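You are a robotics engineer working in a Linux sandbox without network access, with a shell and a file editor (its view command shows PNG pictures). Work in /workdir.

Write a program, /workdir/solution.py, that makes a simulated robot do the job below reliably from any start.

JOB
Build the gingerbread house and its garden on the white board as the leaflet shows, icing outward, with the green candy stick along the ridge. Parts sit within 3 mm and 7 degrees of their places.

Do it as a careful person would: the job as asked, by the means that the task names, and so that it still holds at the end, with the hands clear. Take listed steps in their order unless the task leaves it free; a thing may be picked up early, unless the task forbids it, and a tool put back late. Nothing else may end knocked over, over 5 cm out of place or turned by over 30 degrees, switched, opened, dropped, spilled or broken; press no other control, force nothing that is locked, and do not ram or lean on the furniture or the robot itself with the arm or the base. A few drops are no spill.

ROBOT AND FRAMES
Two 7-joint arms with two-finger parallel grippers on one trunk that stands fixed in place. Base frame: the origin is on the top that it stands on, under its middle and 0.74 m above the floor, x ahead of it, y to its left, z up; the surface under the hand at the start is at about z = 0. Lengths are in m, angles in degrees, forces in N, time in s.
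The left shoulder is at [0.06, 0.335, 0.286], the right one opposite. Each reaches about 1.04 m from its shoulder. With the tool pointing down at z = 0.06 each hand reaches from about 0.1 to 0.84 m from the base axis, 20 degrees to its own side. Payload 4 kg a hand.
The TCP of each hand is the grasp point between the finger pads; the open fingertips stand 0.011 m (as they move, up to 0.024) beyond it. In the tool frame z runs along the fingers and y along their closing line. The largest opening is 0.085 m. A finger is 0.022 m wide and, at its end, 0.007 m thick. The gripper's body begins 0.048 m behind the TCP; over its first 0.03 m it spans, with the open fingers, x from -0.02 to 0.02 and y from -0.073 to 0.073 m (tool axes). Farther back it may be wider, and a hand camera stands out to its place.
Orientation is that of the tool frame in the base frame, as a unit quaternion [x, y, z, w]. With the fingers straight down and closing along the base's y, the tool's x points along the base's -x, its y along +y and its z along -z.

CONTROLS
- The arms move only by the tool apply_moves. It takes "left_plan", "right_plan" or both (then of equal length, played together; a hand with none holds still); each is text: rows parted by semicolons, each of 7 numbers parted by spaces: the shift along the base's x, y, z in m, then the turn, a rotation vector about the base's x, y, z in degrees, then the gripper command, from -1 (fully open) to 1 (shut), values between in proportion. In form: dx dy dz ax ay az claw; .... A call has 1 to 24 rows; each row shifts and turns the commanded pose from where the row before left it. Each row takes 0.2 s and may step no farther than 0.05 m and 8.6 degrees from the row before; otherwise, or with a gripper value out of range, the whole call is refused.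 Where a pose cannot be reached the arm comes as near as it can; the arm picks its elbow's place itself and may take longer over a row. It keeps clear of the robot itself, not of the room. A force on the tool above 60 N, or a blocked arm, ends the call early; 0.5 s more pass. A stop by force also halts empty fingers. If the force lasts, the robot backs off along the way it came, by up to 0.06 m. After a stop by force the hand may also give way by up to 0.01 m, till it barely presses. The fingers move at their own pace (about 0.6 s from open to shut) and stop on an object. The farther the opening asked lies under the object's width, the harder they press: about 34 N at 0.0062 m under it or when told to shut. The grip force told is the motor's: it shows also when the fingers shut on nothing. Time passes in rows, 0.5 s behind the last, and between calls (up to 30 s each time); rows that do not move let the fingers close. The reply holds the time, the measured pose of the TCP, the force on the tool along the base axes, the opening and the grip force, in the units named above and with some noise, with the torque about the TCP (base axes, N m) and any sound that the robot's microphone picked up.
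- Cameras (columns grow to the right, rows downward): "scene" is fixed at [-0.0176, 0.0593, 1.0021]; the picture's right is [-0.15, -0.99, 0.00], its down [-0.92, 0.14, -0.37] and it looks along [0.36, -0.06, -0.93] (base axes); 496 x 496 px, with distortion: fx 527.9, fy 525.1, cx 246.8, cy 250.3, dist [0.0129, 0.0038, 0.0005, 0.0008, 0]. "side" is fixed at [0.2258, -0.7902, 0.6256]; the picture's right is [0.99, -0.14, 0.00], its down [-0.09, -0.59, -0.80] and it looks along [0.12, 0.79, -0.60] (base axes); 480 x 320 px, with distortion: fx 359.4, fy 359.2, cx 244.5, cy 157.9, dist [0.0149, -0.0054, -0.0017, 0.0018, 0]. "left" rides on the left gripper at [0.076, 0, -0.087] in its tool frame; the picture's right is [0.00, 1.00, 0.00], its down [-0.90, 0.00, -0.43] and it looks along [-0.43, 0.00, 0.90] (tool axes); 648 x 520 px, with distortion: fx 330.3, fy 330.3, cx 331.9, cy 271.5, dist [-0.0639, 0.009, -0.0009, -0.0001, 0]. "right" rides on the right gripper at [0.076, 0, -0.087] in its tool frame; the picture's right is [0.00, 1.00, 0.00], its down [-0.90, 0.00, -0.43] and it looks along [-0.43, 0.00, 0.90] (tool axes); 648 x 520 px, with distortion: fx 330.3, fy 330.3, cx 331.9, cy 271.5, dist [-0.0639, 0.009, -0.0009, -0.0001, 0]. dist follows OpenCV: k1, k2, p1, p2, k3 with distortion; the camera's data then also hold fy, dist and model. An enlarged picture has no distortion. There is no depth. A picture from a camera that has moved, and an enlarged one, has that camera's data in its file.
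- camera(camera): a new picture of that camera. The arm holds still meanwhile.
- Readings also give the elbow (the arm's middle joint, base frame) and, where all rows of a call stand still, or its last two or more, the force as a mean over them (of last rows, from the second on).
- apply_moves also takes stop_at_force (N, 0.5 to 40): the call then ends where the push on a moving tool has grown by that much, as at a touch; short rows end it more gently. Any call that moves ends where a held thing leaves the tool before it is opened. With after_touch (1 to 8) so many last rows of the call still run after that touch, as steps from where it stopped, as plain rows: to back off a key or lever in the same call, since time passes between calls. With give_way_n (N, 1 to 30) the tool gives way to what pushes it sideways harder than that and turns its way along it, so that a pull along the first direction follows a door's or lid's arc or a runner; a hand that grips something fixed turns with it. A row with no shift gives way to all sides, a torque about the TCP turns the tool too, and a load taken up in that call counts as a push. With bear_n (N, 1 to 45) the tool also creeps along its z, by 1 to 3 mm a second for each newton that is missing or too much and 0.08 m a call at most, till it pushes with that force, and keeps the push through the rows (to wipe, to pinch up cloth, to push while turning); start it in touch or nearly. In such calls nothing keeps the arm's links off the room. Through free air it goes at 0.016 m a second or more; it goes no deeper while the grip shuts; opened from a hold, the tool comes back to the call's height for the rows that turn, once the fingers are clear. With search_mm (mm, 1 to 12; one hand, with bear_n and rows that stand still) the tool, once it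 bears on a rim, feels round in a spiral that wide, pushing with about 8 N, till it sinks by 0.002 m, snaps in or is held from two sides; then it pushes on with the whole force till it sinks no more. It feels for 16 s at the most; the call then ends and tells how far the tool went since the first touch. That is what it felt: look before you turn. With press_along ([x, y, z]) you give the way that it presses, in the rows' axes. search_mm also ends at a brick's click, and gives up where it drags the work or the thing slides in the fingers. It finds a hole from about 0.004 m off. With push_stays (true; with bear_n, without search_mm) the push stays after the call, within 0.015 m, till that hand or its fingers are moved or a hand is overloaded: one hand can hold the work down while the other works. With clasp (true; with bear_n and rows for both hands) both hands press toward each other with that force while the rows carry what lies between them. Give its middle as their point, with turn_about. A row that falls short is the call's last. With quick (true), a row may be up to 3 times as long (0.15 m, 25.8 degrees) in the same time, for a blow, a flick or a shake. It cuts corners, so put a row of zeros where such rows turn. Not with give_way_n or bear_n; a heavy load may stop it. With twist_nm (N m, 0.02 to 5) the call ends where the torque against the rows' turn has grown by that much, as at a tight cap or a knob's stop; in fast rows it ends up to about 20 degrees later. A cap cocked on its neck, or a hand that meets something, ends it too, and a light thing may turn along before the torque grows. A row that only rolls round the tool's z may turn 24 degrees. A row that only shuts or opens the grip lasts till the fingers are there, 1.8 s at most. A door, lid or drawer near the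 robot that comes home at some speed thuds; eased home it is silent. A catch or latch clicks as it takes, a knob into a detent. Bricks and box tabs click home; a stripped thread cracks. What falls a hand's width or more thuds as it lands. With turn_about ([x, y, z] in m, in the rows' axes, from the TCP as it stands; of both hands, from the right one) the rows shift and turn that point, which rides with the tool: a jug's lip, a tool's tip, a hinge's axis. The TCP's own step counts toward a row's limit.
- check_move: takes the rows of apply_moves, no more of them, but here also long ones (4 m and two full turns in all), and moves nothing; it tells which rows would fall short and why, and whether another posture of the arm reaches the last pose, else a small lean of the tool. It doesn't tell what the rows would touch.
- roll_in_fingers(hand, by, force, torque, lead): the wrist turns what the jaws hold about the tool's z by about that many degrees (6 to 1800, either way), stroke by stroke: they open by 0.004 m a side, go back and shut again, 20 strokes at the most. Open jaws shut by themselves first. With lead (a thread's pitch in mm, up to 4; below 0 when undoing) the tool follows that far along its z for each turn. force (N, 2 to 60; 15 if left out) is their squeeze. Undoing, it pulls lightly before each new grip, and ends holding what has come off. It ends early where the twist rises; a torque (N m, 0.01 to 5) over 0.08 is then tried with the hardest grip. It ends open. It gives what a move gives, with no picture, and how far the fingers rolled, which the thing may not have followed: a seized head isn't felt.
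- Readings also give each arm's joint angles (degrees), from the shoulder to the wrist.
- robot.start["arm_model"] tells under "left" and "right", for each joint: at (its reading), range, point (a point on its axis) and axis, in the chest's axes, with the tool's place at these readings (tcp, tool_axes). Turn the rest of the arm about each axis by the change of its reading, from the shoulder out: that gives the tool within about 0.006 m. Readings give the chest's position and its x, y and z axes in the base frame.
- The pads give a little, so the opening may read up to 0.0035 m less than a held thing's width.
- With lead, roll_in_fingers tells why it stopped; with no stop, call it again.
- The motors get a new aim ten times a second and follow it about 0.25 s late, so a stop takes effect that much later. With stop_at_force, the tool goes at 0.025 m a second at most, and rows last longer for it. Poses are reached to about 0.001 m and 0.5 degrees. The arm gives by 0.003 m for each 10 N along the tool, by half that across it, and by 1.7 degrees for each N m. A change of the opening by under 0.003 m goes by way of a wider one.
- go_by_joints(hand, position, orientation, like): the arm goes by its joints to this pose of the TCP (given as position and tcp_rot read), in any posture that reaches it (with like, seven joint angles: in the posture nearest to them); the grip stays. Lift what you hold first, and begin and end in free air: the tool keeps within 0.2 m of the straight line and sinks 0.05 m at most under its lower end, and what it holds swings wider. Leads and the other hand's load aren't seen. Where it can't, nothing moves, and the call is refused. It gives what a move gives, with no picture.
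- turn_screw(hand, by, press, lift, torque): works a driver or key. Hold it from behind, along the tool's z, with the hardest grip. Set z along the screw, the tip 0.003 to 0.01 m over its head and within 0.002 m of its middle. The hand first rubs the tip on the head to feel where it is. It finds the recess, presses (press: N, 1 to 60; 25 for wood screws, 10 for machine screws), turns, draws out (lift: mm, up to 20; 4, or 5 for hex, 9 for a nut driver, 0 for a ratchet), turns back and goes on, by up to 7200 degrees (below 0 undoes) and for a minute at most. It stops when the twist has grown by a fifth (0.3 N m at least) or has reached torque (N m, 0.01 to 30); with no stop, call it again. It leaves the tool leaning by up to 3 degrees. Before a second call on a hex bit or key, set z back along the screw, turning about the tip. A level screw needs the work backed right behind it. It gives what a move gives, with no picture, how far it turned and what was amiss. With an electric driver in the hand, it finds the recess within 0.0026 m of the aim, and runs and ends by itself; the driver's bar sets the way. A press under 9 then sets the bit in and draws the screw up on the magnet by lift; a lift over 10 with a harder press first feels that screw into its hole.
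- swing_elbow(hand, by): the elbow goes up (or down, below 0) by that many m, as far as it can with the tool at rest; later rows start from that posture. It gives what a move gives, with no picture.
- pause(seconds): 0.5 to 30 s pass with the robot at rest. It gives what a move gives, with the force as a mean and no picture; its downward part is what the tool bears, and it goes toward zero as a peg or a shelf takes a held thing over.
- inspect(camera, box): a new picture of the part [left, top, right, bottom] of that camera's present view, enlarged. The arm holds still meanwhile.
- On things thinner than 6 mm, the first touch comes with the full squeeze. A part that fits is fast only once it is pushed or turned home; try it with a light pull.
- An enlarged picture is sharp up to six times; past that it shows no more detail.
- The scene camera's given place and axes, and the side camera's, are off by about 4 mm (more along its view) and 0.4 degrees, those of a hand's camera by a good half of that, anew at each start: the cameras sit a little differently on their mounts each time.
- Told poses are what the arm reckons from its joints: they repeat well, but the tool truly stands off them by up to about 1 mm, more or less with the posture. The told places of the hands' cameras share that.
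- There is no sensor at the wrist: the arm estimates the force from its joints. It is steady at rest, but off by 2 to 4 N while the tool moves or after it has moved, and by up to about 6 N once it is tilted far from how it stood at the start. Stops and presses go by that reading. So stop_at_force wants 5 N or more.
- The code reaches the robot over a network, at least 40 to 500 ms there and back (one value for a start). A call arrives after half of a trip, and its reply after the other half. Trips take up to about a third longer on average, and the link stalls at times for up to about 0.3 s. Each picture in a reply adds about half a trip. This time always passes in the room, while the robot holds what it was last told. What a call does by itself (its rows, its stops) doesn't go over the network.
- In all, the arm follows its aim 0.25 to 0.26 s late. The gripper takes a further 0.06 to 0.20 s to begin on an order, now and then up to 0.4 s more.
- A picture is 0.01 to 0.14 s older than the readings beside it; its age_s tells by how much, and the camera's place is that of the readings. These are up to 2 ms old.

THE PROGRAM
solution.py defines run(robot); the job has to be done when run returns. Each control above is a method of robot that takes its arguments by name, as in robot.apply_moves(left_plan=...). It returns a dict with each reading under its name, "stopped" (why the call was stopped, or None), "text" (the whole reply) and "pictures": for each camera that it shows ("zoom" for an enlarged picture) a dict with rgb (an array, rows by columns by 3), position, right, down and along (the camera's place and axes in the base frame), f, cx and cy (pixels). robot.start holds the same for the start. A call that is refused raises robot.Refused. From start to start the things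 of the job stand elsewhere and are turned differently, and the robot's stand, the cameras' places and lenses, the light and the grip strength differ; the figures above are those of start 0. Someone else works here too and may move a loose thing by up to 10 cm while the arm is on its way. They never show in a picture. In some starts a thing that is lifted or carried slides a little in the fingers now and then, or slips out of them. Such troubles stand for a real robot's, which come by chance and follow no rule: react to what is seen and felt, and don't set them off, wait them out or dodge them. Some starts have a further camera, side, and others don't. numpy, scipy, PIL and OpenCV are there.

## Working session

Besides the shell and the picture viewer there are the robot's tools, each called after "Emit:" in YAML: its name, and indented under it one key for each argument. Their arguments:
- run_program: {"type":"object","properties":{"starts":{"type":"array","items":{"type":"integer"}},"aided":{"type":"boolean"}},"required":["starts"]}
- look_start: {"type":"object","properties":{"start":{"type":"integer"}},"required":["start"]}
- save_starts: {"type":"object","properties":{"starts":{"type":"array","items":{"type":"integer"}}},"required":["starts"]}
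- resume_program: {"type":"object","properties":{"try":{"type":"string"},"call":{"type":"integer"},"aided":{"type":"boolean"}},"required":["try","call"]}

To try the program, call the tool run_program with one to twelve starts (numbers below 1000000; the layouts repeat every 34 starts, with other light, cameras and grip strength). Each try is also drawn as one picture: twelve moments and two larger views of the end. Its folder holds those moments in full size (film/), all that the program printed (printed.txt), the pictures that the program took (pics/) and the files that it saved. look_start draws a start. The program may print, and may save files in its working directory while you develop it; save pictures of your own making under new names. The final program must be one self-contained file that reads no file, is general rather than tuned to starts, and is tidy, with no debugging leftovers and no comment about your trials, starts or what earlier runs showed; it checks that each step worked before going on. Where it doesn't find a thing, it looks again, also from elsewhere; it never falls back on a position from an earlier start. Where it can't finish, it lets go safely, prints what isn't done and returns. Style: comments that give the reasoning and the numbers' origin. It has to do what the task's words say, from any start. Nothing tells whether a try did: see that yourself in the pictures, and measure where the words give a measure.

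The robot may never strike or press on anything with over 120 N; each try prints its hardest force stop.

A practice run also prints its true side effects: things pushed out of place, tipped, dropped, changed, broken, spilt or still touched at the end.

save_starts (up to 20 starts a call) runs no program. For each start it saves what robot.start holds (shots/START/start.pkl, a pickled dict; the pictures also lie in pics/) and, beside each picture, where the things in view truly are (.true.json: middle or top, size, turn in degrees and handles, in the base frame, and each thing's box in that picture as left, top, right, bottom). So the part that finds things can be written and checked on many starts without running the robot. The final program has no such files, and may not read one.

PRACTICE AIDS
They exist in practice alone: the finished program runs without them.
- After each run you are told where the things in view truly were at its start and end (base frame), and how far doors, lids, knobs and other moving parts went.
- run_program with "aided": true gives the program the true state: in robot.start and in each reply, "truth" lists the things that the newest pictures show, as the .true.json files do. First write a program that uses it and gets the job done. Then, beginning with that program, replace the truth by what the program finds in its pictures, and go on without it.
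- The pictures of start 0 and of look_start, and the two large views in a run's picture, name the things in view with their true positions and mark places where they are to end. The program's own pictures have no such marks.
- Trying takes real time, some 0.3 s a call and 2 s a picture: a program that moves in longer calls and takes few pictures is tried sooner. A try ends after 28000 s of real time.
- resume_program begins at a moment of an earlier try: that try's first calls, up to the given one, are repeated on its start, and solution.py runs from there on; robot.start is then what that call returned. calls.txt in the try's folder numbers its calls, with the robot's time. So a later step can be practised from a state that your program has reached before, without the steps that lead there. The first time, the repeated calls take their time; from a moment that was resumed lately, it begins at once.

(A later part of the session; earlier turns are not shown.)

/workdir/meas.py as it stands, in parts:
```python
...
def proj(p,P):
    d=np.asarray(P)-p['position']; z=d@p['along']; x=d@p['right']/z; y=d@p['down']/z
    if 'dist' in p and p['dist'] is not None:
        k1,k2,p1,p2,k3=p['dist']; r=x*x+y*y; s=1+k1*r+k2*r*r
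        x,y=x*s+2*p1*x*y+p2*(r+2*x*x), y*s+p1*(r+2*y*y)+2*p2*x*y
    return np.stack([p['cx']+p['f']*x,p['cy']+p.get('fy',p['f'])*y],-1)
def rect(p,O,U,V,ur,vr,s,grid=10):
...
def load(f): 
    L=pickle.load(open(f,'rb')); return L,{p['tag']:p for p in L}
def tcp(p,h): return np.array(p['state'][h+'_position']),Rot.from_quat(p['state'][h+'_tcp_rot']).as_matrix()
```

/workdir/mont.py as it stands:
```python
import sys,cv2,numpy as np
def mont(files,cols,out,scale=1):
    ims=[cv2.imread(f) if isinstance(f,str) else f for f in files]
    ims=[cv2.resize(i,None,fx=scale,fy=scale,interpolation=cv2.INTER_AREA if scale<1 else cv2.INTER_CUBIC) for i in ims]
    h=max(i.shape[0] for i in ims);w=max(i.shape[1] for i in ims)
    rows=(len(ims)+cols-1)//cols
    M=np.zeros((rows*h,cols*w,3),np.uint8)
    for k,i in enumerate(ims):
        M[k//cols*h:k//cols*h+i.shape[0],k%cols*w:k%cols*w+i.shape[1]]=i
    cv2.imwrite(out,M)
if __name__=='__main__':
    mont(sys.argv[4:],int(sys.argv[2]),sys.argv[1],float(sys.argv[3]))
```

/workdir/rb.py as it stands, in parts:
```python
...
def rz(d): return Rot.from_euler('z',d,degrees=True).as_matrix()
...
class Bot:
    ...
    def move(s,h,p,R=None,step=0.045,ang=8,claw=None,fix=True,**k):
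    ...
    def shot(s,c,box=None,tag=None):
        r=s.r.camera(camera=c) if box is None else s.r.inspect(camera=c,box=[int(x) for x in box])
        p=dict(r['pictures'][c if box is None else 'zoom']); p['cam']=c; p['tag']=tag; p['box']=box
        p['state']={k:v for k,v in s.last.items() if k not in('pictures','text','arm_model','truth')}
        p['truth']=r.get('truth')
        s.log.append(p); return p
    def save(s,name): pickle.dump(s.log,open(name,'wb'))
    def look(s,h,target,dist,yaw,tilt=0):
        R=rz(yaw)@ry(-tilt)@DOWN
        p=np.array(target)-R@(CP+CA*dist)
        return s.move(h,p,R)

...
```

View /workdir/v/m1.png

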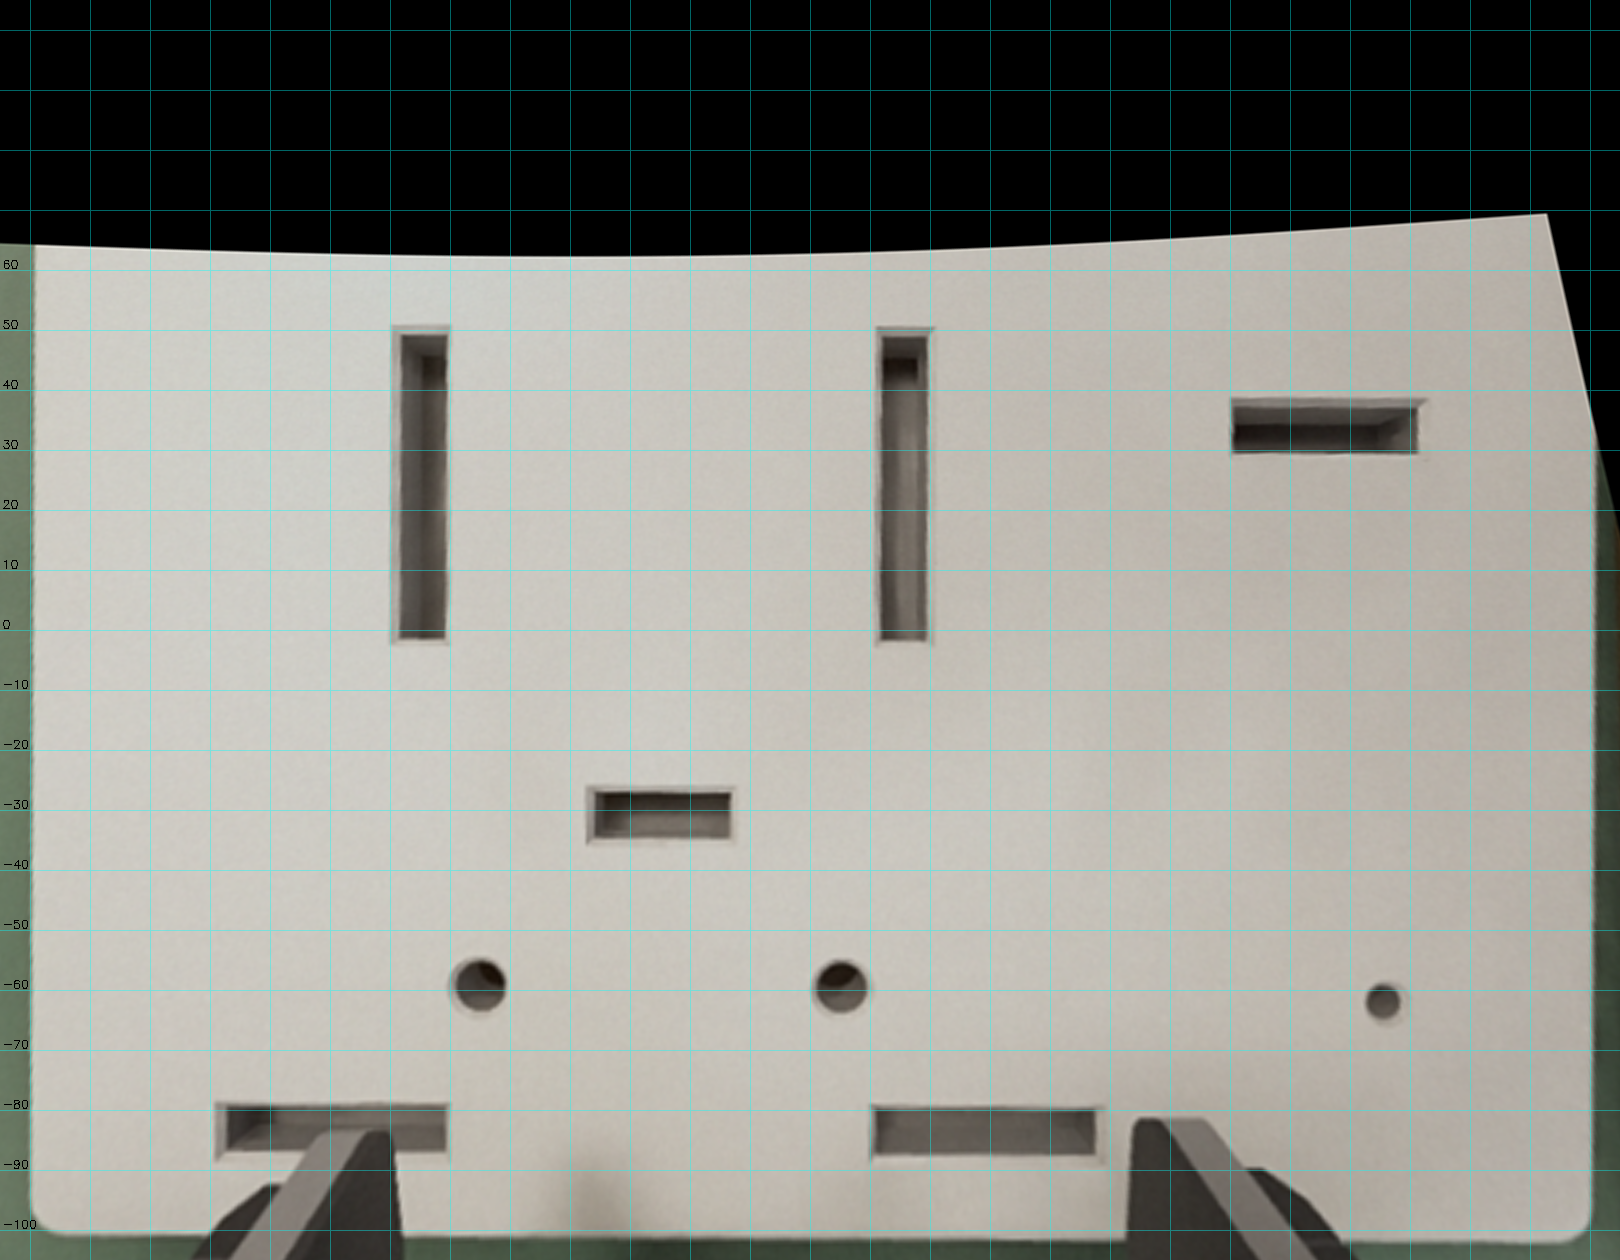

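```bash
cd /workdir; mkdir -p src; cat > src/a_math.py <<'E'
import itertools

import cv2
import numpy as np
from scipy.ndimage import gaussian_filter1d
from scipy.spatial.transform import Rotation

HANDS = ("left", "right")


class Failed(Exception):
    """A step did not work; the text says why."""


# ---------------------------------------------------------------- poses (4 x 4, mm and degrees)

def vec(*values):
    return np.array(values, float)


def unit(v):
    return v / np.maximum(np.linalg.norm(v, axis=-1, keepdims=True), 1e-12)


def pose(rotation, position):
    T = np.eye(4)
    T[:3, :3], T[:3, 3] = rotation, position
    return T


def shift(x=0.0, y=0.0, z=0.0):
    return pose(np.eye(3), (x, y, z))


def turn(x=0.0, y=0.0, z=0.0):
    """The turn by this rotation vector."""
    return pose(cv2.Rodrigues(np.radians(vec(x, y, z)))[0], (0, 0, 0))


def flat(x, y, yaw, z=0.0):
    return shift(x, y, z) @ turn(z=yaw)


def small(six):
    return shift(*six[:3]) @ turn(*six[3:])


def inv(T):
    return pose(T[:3, :3].T, -T[:3, :3].T @ T[:3, 3])


def apply(T, points):
    return points @ T[:3, :3].T + T[:3, 3]


def step(a, b):
    """Shift and rotation vector from pose a to pose b, in the axes that both are given in."""
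    return np.r_[b[:3, 3] - a[:3, 3], Rotation.from_matrix(b[:3, :3] @ a[:3, :3].T).as_rotvec(degrees=True)]


def moved(T, six):
    """The pose T after such a step."""
    return pose(turn(*six[3:])[:3, :3] @ T[:3, :3], T[:3, 3] + six[:3])


def apart(a, b):
    """Distance and angle between two poses."""
    d = step(a, b)
    return np.linalg.norm(d[:3]), np.linalg.norm(d[3:])


def yaw_of(T):
    return np.degrees(np.arctan2(T[1, 0], T[0, 0]))


def turns_about(axis, angles):
    """One rotation matrix for each angle (radians) about the same unit axis."""
    K = np.cross(np.eye(3), axis)
    return np.eye(3) + np.sin(angles)[:, None, None] * K + (1 - np.cos(angles))[:, None, None] * (K @ K)


DOWN = turn(y=180)  # fingers straight down, closing along y, the camera on the side of -x
E
cat > src/c_kin.py <<'E'
# ---------------------------------------------------------------- the arms' kinematics

class Chain:
    """One arm, from robot.start["arm_model"]. Every method works on a whole batch."""

    def __init__(self, model, chest):
        self.limits = np.array(model["range"], float)
        points = apply(chest, 1000 * np.array(model["point"]))
        axes = unit(np.array(model["axis"]) @ chest[:3, :3].T)
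        tool = chest @ pose(Rotation.from_matrix(np.array(model["tool_axes"]).T).as_matrix(),
                            1000 * np.array(model["tcp"]))
        # Turn each joint back to zero, where the arm points straight up.
        for j, angle in enumerate(model["at"]):
            back = shift(*points[j]) @ turn(*(-angle * axes[j])) @ shift(*-points[j])
            points[j + 1:], axes[j + 1:] = apply(back, points[j + 1:]), axes[j + 1:] @ back[:3, :3].T
            tool = back @ tool
        self.points, self.axes, self.tool = points, axes, tool
        self.signs = np.sign(axes[:, 1] + axes[:, 2])
        self.shoulder = points[1]
        self.upper, self.fore = points[3, 2] - points[1, 2], points[5, 2] - points[3, 2]
        self.hand = tool[2, 3] - points[5, 2]

    def forward(self, q):
        """Tool poses, and each joint's point and axis, for the postures q."""
        q = np.radians(np.atleast_2d(q))
        R, t = np.tile(np.eye(3), (len(q), 1, 1)), np.zeros((len(q), 3))
        points, axes = np.empty((len(q), 7, 3)), np.empty((len(q), 7, 3))
        for j in range(7):
            points[:, j], axes[:, j] = R @ self.points[j] + t, R @ self.axes[j]
            R = R @ turns_about(self.axes[j], q[:, j])
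            t = points[:, j] - R @ self.points[j]
        T = np.tile(np.eye(4), (len(q), 1, 1))
        T[:, :3, :3], T[:, :3, 3] = R @ self.tool[:3, :3], R @ self.tool[:3, 3] + t
        return T, points, axes

    def refine(self, q, goals, rounds=4):
        """The postures nearest to q that reach the goals, and whether they do."""
        q = np.array(q, float)
        for k in range(rounds + 1):
            T, points, axes = self.forward(q)
            spin = Rotation.from_matrix(goals[:, :3, :3] @ T[:, :3, :3].transpose(0, 2, 1)).as_rotvec()
            error = np.c_[(goals[:, :3, 3] - T[:, :3, 3]) / self.hand, spin]
            if k < rounds:
                J = np.concatenate([np.cross(axes, T[:, None, :3, 3] - points) / self.hand, axes], 2)
                gain = np.linalg.solve(J.transpose(0, 2, 1) @ J + 1e-3 * np.eye(6), error[..., None])
                q += np.degrees(J @ gain)[..., 0]
        return q, np.abs(error).max(1) < 0.005

    def slack(self, q):
        """Degrees left to the nearest joint limit."""
        return np.minimum(q - self.limits[:, 0], self.limits[:, 1] - q).min(-1)

    def postures(self, goals, swivels=(0, 20, -20, 40, -40, 60, -60, 80, -80)):
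        """All postures that reach the goals, with the number of the goal that each belongs to.

        The closed form for a ball-jointed shoulder and wrist gives them for each swivel of the elbow
        (0 is straight up); refine takes care of the real arm's small offsets.
        """
        index = np.repeat(np.arange(len(goals)), len(swivels))
        swivel = np.radians(np.tile(swivels, len(goals)))[:, None]
        line = goals[index, :3, 3] - self.hand * goals[index, :3, 2] - self.shoulder
        reach, along = np.linalg.norm(line, axis=1, keepdims=True), unit(line)
        up = unit(vec(0, 0, 1) - along * along[:, 2:])
        out = up * np.cos(swivel) + np.cross(along, up) * np.sin(swivel)
        cos = np.clip((self.upper ** 2 + reach ** 2 - self.fore ** 2) / (2 * self.upper * reach), -1, 1)
        upper = along * cos + out * np.sqrt(1 - cos ** 2)
        hinge = np.cross(out, along)
        bend = np.arccos(np.clip((unit(line - self.upper * upper) * upper).sum(1), -1, 1))
        shoulder = np.stack([np.cross(hinge, upper), hinge, upper], 2)
        forearm = shoulder @ turns_about(vec(0, 1, 0), bend)
        wrist = forearm.transpose(0, 2, 1) @ goals[index, :3, :3] @ self.tool[:3, :3].T

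        def zyz(R, side):
            return np.c_[np.arctan2(side * R[:, 1, 2], side * R[:, 0, 2]),
                         side * np.arccos(np.clip(R[:, 2, 2], -1, 1)),
                         np.arctan2(side * R[:, 2, 1], -side * R[:, 2, 0])]

        sides = list(itertools.product((1, -1), repeat=2))
        q = np.degrees(np.vstack([np.c_[zyz(shoulder, a), bend, zyz(wrist, b)] for a, b in sides])) * self.signs
        index = np.tile(index, len(sides))
        keep = (self.slack(q) > -3) & np.tile(cos[:, 0] < 0.995, len(sides))
        if not keep.any():
            return q[keep], index[keep]
        q, good = self.refine(q[keep], goals[index[keep]], 3)
        good &= self.slack(q) > 0
        return q[good], index[keep][good]
E
cat > dev.py <<'E'
import glob,pickle,time,json,sys
for _f in sorted(glob.glob('/workdir/src/*.py')): exec(compile(open(_f).read(),_f,'exec'))
np.set_printoptions(precision=2,suppress=True,linewidth=200)
E
python3 - <<'E'
from dev import *
s=pickle.load(open('shots/0/start.pkl','rb'))
chest=pose(np.array(s['chest axes']).T,1000*np.array(s['chest position']))
C={h:Chain(s['arm_model'][h],chest) for h in HANDS}
for h in HANDS: print(C[h].points,C[h].signs,C[h].tool,C[h].upper,C[h].fore,C[h].hand)
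L=pickle.load(open('runs/006_start0/ex3.pkl','rb'))
for p in L[::8]:
  for h in HANDS:
    st=p['state']; T=pose(Rotation.from_quat(st[h+'_tcp_rot']).as_matrix(),1000*np.array(st[h+'_position']))
    F,pt,_=C[h].forward(st[h+'_joint angles'])
    t=time.time(); q,i=C[h].postures(T[None]); 
    print(h,step(T,F[0]),pt[0,3]-1000*np.array(st[h+'_elbow']),len(q),np.abs(q-st[h+'_joint angles']).max(1).min().round(),time.time()-t)
E
cat > solution.py <<'E'
import sys; sys.path.insert(0,'/workdir')
from rb import *
def run(robot):
    b=Bot(robot)
    def gj(h,p,R,like=None):
        t=time.time(); c=b.last['clock']
        try:
            r=robot.go_by_joints(hand=h,position=list(p),orientation=list(Rot.from_matrix(R).as_quat()),**({'like':like} if like else {}))
        except robot.Refused as e:
            print('REFUSED',e); return
        b.last=r; b.cmd[h]=(np.array(p),R); p1,R1=b.pose(h)
        print('gj',h,r['text'].split('clock')[0],'dt',r['clock']-c,time.time()-t,(p1-p)*1e3,r[h+'_joint angles'],like)
    gj('left',[0.2,0.6,0.3],DOWN,[-60,0,0,105,0,75,120])
    gj('right',[0.2,-0.6,0.3],DOWN,[-60,0,0,105,0,75,120])
    b.shot('scene',tag='scene'); b.shot('side',tag='side')
    b.shot('scene',[0,248,496,496],tag='scenez');
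    b.shot('side',[0,0,240,320],tag='sidez'); b.shot('side',[240,0,480,320],tag='sidez2')
    gj('right',[0.2,-0.6,0.3],rz(180)@DOWN,[-60,0,0,105,0,75,-60])
    gj('right',[0.2,-0.6,0.3],DOWN,[-60,0,0,105,0,75,120])
    gj('right',[0.3,-0.2,0.25],rz(150)@DOWN,[20,0,0,105,0,75,-60])
    b.look('right',[0,0,0.2],0.38,150,45); b.shot('right',tag='pole')
    b.look('right',[0,0,0.3],0.38,150,70); b.shot('right',tag='pole2')
    b.move('right',[0.3,-0.2,0.3],rz(150)@DOWN)
    gj('right',[0.55,-0.4,0.3],rz(80)@DOWN)
    b.look('right',[0.68,0,0.12],0.5,80,50); b.shot('right',tag='leaf')
    print(robot.check_move(left_plan='-0.2 -0.55 0 0 0 0 -1'))
    gj('left',[0.2,0.2,0.3],DOWN,[0,0,0,105,180,-75,-60])
    gj('left',[0.2,0.2,0.3],DOWN,[0,0,0,105,0,75,-170])
    gj('left',[0.2,0.2,0.3],rz(-90)@DOWN,[40,0,0,105,0,75,-60])
    b.save('ex4.pkl')
E
```

```text
[[  59.77  329.82  157.4 ]
 [  59.75  335.25  285.7 ]
 [  59.72  341.59  496.1 ]
 [  59.75  335.28  706.5 ]
 [  59.8   328.87  914.9 ]
 [  59.76  328.71 1020.88]
 [  59.85  328.54 1188.38]] [-1.  1.  1.  1.  1.  1.  1.] [[  -1.      0.      0.     59.89]
 [  -0.     -1.      0.    328.58]
 [   0.      0.      1.   1330.38]
 [   0.      0.      0.      1.  ]] 420.800700123322 314.3760883898037 309.5000325626837
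[[  60.03 -330.18  157.4 ]
 [  60.05 -335.58  285.7 ]
 [  60.02 -341.92  496.12]
 [  60.02 -335.51  706.48]
 [  60.02 -329.2   914.86]
 [  59.99 -329.04 1020.84]
 [  60.01 -328.89 1188.34]] [ 1.  1. -1.  1. -1.  1. -1.] [[  -1.      0.      0.     60.01]
 [  -0.     -1.     -0.   -328.93]
 [   0.     -0.      1.   1330.34]
 [   0.      0.      0.      1.  ]] 420.78132896826065 314.3620213163655 309.5001161243632
left [ 0.21 -0.15 -0.41  0.14 -0.05  0.07] [-0.27 -0.34 -0.18] 34 23.0 0.003915309906005859
right [ 0.24  0.29 -0.37  0.02 -0.02  0.06] [ 0.1  -0.28 -0.42] 33 2.0 0.0028383731842041016
left [-0.51  0.18  0.34 -0.05 -0.12 -0.03] [-0.36  0.49  0.42] 26 36.0 0.0026123523712158203
right [-0.22  0.48  0.04 -0.03 -0.05  0.07] [ 0.01 -0.02 -0.06] 32 0.0 0.0024878978729248047
left [-0.45  0.16 -0.42  0.04 -0.07 -0.03] [-0.56 -0.42 -0.57] 26 36.0 0.002365589141845703
right [-0.37 -0.11 -0.26 -0.03  0.06  0.04] [ 0.23 -0.   -0.66] 33 5.0 0.0025336742401123047
left [-0.65 -0.05  0.19 -0.01 -0.15 -0.07] [-0.43 -0.2   0.06] 26 36.0 0.002331256866455078
right [ 0.04 -0.19  0.15  0.05  0.04 -0.09] [-0.15 -0.43 -0.08] 33 12.0 0.002381563186645508
left [-0.3   0.19 -0.12  0.03 -0.04  0.06] [-0.07  0.14 -0.03] 26 36.0 0.0027213096618652344
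right [-0.19  0.34 -0.05 -0.05 -0.02  0.13] [0.34 0.03 0.75] 32 3.0 0.0028269290924072266
```

Emit:
run_program:
  starts: [0]

```text
start 0: the program ran to its end; ended at 71 s after 22 calls; force stops 0; side effects: none; picture: runs/007_start0/film.png
truly, at the start (base frame, m): slotted house board middle [0.398, 0.039, 0.01], turned 89.0 degrees; gingerbread side wall middle [0.268, 0.268, 0.047], turned -89.0 degrees; gingerbread door gable middle [0.36, 0.269, 0.064], turned -89.0 degrees; gingerbread roof middle [0.452, 0.27, 0.056], turned -89.0 degrees; gingerbread fence middle [0.244, -0.178, 0.034], turned -99.0 degrees; candy cane middle [0.263, -0.257, 0.044], turned -9.0 degrees; gingerbread side wall middle [0.314, 0.268, 0.047], turned -89.0 degrees; gingerbread window gable middle [0.406, 0.27, 0.064], turned -89.0 degrees; gingerbread roof middle [0.498, 0.271, 0.056], turned -89.0 degrees; gingerbread fence middle [0.289, -0.185, 0.034], turned -99.0 degrees; candy cane middle [0.322, -0.266, 0.044], turned -9.0 degrees; gingerbread door piece middle [0.198, -0.171, 0.04], turned -99.0 degrees; tabbed tree half middle [0.335, -0.192, 0.048], turned -99.0 degrees; pointed tree half middle [0.38, -0.199, 0.051], turned -99.0 degrees; lollipop middle [0.347, -0.374, 0.008], turned -66.0 degrees; candy stick middle [0.369, -0.274, 0.069], turned -9.0 degrees
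truly, at the end (base frame, m): slotted house board middle [0.398, 0.039, 0.01], turned 89.0 degrees; gingerbread side wall middle [0.268, 0.268, 0.047], turned -89.0 degrees; gingerbread door gable middle [0.36, 0.269, 0.064], turned -89.0 degrees; gingerbread roof middle [0.452, 0.27, 0.056], turned -89.0 degrees; gingerbread fence middle [0.244, -0.178, 0.034], turned -99.0 degrees; candy cane middle [0.263, -0.257, 0.044], turned -9.0 degrees; gingerbread side wall middle [0.314, 0.268, 0.047], turned -89.0 degrees; gingerbread window gable middle [0.406, 0.27, 0.064], turned -89.0 degrees; gingerbread roof middle [0.498, 0.271, 0.056], turned -89.0 degrees; gingerbread fence middle [0.289, -0.185, 0.034], turned -99.0 degrees; candy cane middle [0.322, -0.266, 0.044], turned -9.0 degrees; gingerbread door piece middle [0.198, -0.171, 0.04], turned -99.0 degrees; tabbed tree half middle [0.335, -0.192, 0.048], turned -99.0 degrees; pointed tree half middle [0.38, -0.199, 0.051], turned -99.0 degrees; lollipop middle [0.347, -0.374, 0.008], turned -66.0 degrees; candy stick middle [0.369, -0.274, 0.069], turned -9.0 degrees
gj left  dt 4.9 5.804678201675415 [ 0.2  0.  -0.1] [59.8, -54.9, 57.5, 108.7, 45.2, 103.2, 175.4] [-60, 0, 0, 105, 0, 75, 120]
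gj right  dt 6.5 7.820367813110352 [ 0.3 -0.2  0.1] [59.9, -54.6, 57.9, 108.6, 45.1, 103.1, 175.7] [-60, 0, 0, 105, 0, 75, 120]
gj right  dt 8.299999999999999 9.495890855789185 [ 0.2  0.1 -0.4] [35.7, -19.3, 79.6, 108.8, 19.7, 75.9, 38.4] [-60, 0, 0, 105, 0, 75, -60]
gj right  dt 7.600000000000001 10.781009197235107 [ 0.1 -0.2 -0.3] [60.3, -55.0, 57.6, 108.6, 45.3, 103.6, 175.1] [-60, 0, 0, 105, 0, 75, 120]
gj right  dt 12.499999999999996 15.384677648544312 [ 0.1  0.3 -0.4] [23.5, -0.6, -4.9, 118.6, 0.2, 61.9, -58.3] [20, 0, 0, 105, 0, 75, -60]
move right [ 0.2104 -0.1215  0.3193] err mm [ 0.4256  0.5597 -0.0172] deg [ 0.05 -0.38  0.09] t 41.6 q [15.5, 11.3, -0.7, 109.2, -30.6, 93.3, -38.4] F [0.6, 0.1, 0.9]
move right [ 0.2343 -0.1353  0.3055] err mm [ 0.0661 -0.8073 -0.1759] deg [ 0.04 -0.16 -0.19] t 43.0 q [6.3, 31.2, 0.1, 106.9, -35.2, 104.4, -23.9] F [-2.0, -1.2, 3.2]
move right [ 0.3 -0.2  0.3] err mm [ 0.8  0.2 -0.1] deg [-0.14 -0.08 -0.13] t 45.5 q [23.0, -3.4, -5.1, 111.2, -0.1, 72.1, -58.1] F [-0.8, 0.2, -0.1]
gj right  dt 2.5 3.4487955570220947 [-0.3 -0.6  0.1] [-1.0, 26.0, 12.3, 74.3, -5.7, 80.1, -87.1] None
move right [ 0.616  -0.363   0.2478] err mm [ 0.3016 -0.4287 -0.1159] deg [-0.03  0.06  0.09] t 50.1 q [-29.6, 45.2, -4.1, 70.7, -44.7, 84.5, -60.8] F [-2.3, -1.1, -0.2]
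{'stopped': None, 'text': "left hand would fall short: row 1 (row 1: the arm would meet the robot's body; short by 0.459 m and 0.0 degrees; no clear posture reaches the last pose from here; it does with the tool turned by [-15.0, 0.0, 0.0] degrees about the base axes)", 'left hand would fall short': "row 1 (row 1: the arm would meet the robot's body; short by 0.459 m and 0.0 degrees; no clear posture reaches the last pose from here; it does with the tool turned by [-15.0, 0.0, 0.0] degrees about the base axes)", 'pictures': {}}
REFUSED it found no way there; nothing moved
gj left  dt 17.699999999999996 19.38955855369568 [-0.6  0.1  0. ] [-59.7, -43.0, -43.4, 119.6, -28.0, 93.9, -156.8] [0, 0, 0, 105, 0, 75, -170]
gj left  dt 3.200000000000003 4.410314083099365 [-0.4  0.   0.2] [-3.5, -18.7, -30.4, 119.8, -9.8, 76.7, -113.3] [40, 0, 0, 105, 0, 75, -60]
```

```bash
cd /workdir; python3 - <<'E'
import pickle,numpy as np
from mont import mont
L=pickle.load(open('runs/007_start0/ex4.pkl','rb'))
g=lambda T,k=1:[np.ascontiguousarray(p['rgb'][::k,::k,::-1]) for t in T for p in L if p['tag']==t]
mont(g('scene sidez sidez2'.split())+g('pole pole2 leaf'.split(),-1),3,'v/m1.png')
E
```

```text
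(no output)
```

View /workdir/v/m1.png

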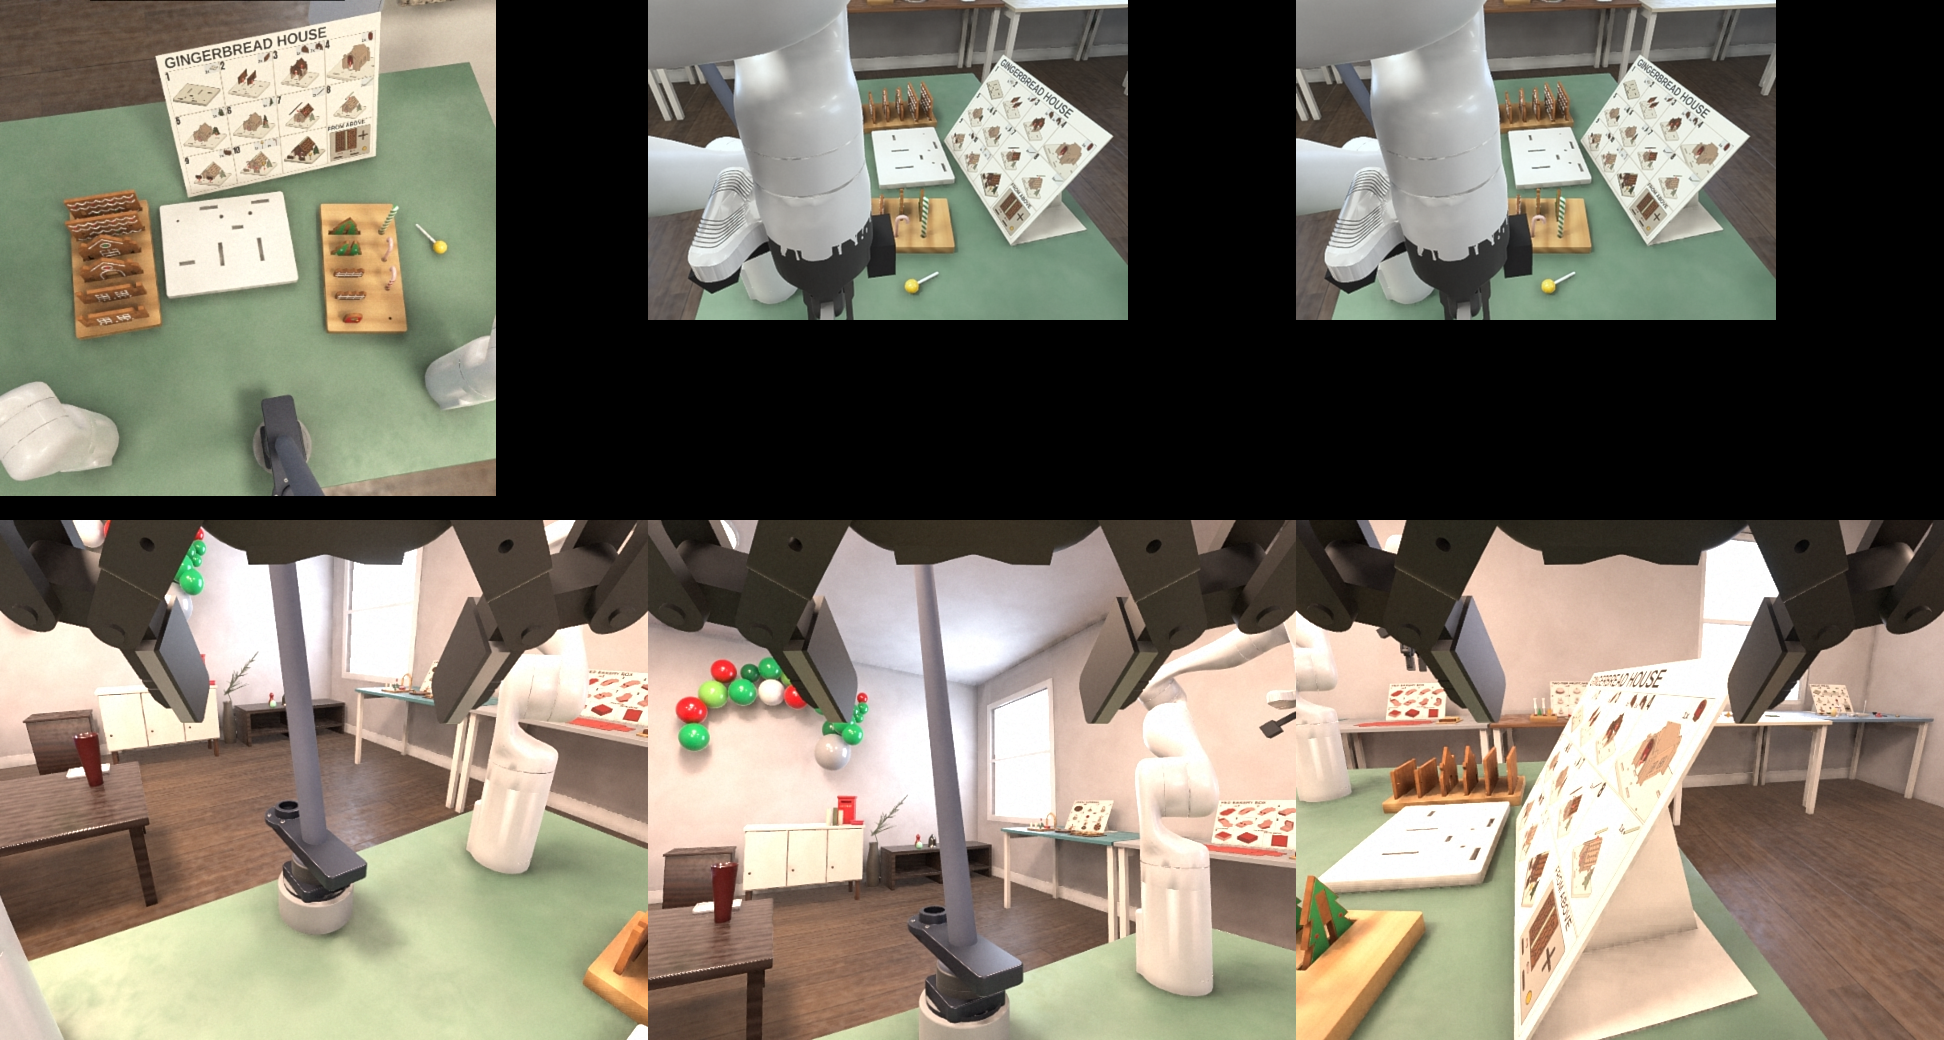

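```bash
cd /workdir; cat > m3.py <<'E'
from meas import *
from scipy.optimize import least_squares
L,D=load('runs/007_start0/ex4.pkl')
def tri(*obs):
    r=least_squares(lambda P:np.concatenate([proj(D[t],P)-uv for t,uv in obs]),[0.1,0,0.1]); return (r.x*1000).round(),r.fun.round(1)
C=[tri(('scene',a),('side',b)) for a,b in (((188,196),(297,141)),((377,156),(362,245)),((156.5,55),(355,55)),((380,13),(464,136)))]
for c in C: print(c)
print(np.linalg.norm(C[0][0]-C[1][0]),np.linalg.norm(C[0][0]-C[2][0]),np.linalg.norm(C[1][0]-C[3][0]))
f=lambda x,y:(647-x,519-(y-520))
print('stand',tri(('side',(437,230)),('leaf',f(1756-1296,993))))
print('bracket',tri(('scene',(261,399)),('pole',f(364,862))),tri(('scene',(293,396)),('pole',f(331,874))))
L,D=load('runs/006_start0/ex3.pkl')
def fr(x,y,a): 
    a=np.radians(a); return np.array([x,y,.022]),np.array([np.cos(a),np.sin(a),0]),np.array([-np.sin(a),np.cos(a),0])
a=rect(D['stickheld'],*fr(.289,-.185,-99),(-50,130),(-135,150),4,10)
L2,D2=load('runs/005_start0/ex2.pkl')
b=rect(D2['gable1held'],*fr(.383,.2695,-89),(-95,95),(-150,155),4,10)
c=rect(D['racktopz'],*fr(.289,-.185,-99),(-50,130),(-135,150),4,10)
mont([a,c,b],3,'v/m1.png',0.85)
E
python3 m3.py
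```

```text
(array([519., 102.,   1.]), array([-0.1, -0.5, -0.6,  0.3]))
(array([ 552., -317.,    5.]), array([-0.1, -0.7, -0.6,  0.3]))
(array([664., 114., 264.]), array([ 0. ,  0.3,  0.4, -0.3]))
(array([ 702., -300.,  262.]), array([ 0. , -0.8, -0.6,  0.5]))
420.3165473782825 300.5628054167714 298.05704152057876
stand (array([ 772., -267.,  -36.]), array([-0. , -0.1, -0. , -0. ]))
bracket (array([ 71.,  23., 105.]), array([-0.8, -0.5,  0.7,  0. ])) (array([ 71., -23., 107.]), array([-4.8, -2. ,  3.3,  0.2]))
```

View /workdir/v/m1.png

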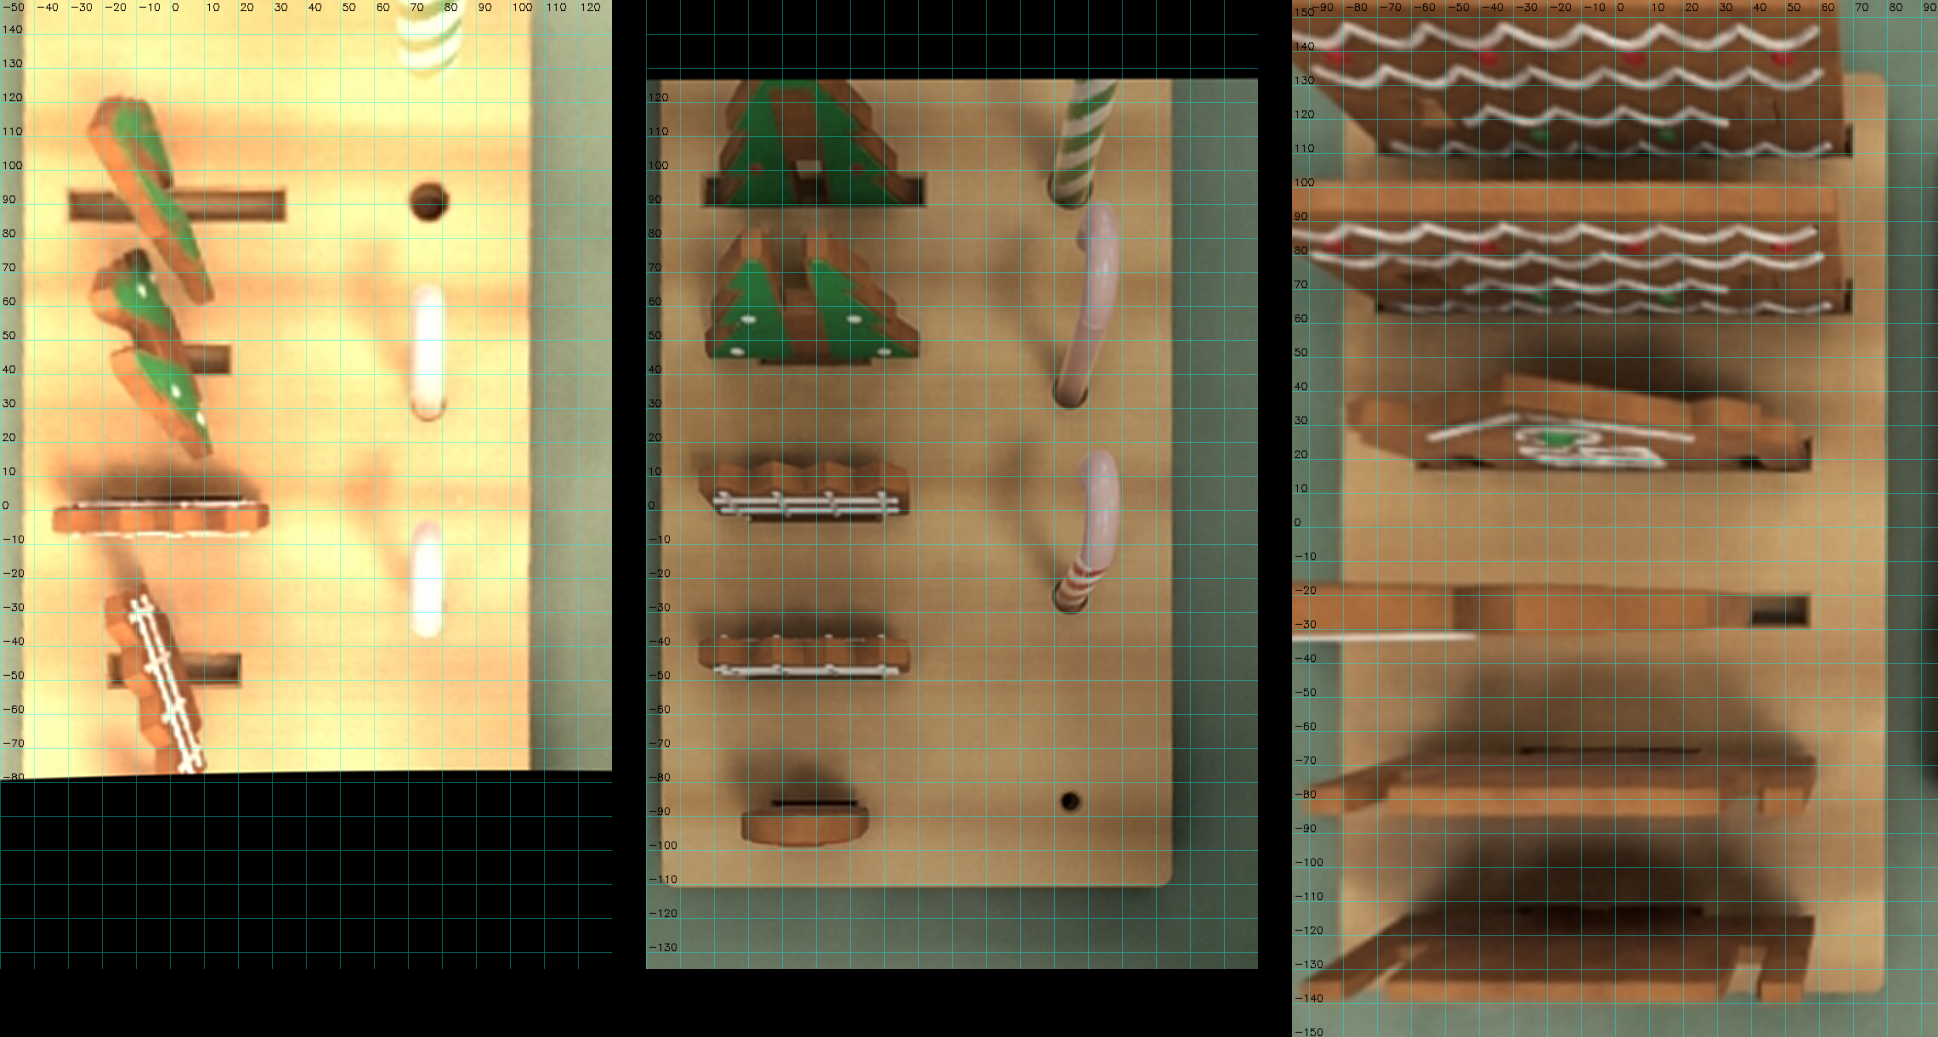

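```bash
cd /workdir; cat > m4.py <<'E'
from meas import *
import json,glob
L,D=load('runs/005_start0/ex2.pkl')
ims=[]
for t in ('grip-1','grip0.41','grip1'):
    p=D[t]; T,R=tcp(p,'left'); sg=np.sign((p['position']-T)@R[:,0])
    ims.append(rect(p,T+R[:,0]*sg*0.011,R[:,1],-R[:,2],(-20,85),(-35,170),4,10))
p=D['gripside']; T,R=tcp(p,'left'); ims.append(rect(p,T,R[:,0],-R[:,2],(-70,110),(-35,170),4,10))
cv2.imwrite('v/m1.png',np.hstack(ims))
acc={}
for s in range(34):
    t=json.load(open(f'shots/{s}/pics/000_scene.true.json'))['things']
    for ref,big in (('gingerbread door gable',1),('tabbed tree half',0)):
        g=[x for x in t if x['name']==ref][0]; a=np.radians(g['yaw']); R=np.array([[np.cos(a),np.sin(a)],[-np.sin(a),np.cos(a)]])
        for x in t:
            if x['name'] in('lollipop','slotted house board') or big!=any(k in x['name'] for k in('wall','gable','roof')):continue
            d=R@(np.array(x['centre'][:2])-g['centre'][:2])*1e3
            acc.setdefault((x['name'],round(d[1]/23)),[]).append([*d,x['centre'][2]*1e3,*np.array(x['foot_top_z'])*1e3,x['tilt'],(x['yaw']-g['yaw']+180)%360-180])
for k,v in sorted(acc.items()): print(k,len(v),np.mean(v,0).round(1),np.std(v,0).round(1))
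E
python3 m4.py
```

```text
('candy cane', -3) 34 [ 75.  -60.6  44.    3.   85.    2.   90.1] [0.5 0.7 0.  0.  0.  0.2 0.3]
('candy cane', 0) 34 [75.  -0.6 44.   3.  85.   3.  90. ] [0.3 0.7 0.  0.  0.  0.  0.2]
('candy stick', 2) 34 [ 75.  47.  69.   4. 134.   0.  90.] [0.5 0.6 0.  0.  0.  0.  0. ]
('gingerbread door gable', 0) 34 [  0.   0.  64.  11. 117.  90.   0.] [0. 0. 0. 0. 0. 0. 0.]
('gingerbread door piece', -6) 34 [   0.2 -138.    40.    12.    68.    90.     0. ] [0.8 0.3 0.  0.  0.  0.  0. ]
('gingerbread fence', -4) 34 [  0.1 -91.9  34.   12.   56.   90.    0. ] [0.6 0.3 0.  0.  0.  0.  0. ]
('gingerbread fence', -2) 34 [  0. -46.  34.  12.  56.  90.   0.] [0.4 0.3 0.  0.  0.  0.  0. ]
('gingerbread roof', 4) 34 [  0.1  92.   56.   11.  101.   90.    0. ] [0.6 0.4 0.  0.  0.  0.  0. ]
('gingerbread roof', 6) 34 [  0.1 137.9  56.   11.  101.   90.    0. ] [0.8 0.3 0.  0.  0.  0.  0. ]
('gingerbread side wall', -4) 34 [ -0.1 -92.   47.   12.   81.   90.    0. ] [0.6 0.5 0.  0.  0.  0.  0. ]
('gingerbread side wall', -2) 34 [ -0.1 -46.   47.   12.   81.   90.    0. ] [0.5 0.5 0.  0.  0.  0.  0. ]
('gingerbread window gable', 2) 34 [  0.  46.  64.  11. 117.  90.   0.] [0.5 0.3 0.  0.  0.  0.  0. ]
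('pointed tree half', 2) 34 [-0.  45.9 51.  11.  91.  90.   0. ] [0.5 0.4 0.  0.  0.  0.  0. ]
('tabbed tree half', 0) 34 [ 0.  0. 48. 12. 84. 90.  0.] [0. 0. 0. 0. 0. 0. 0.]
```

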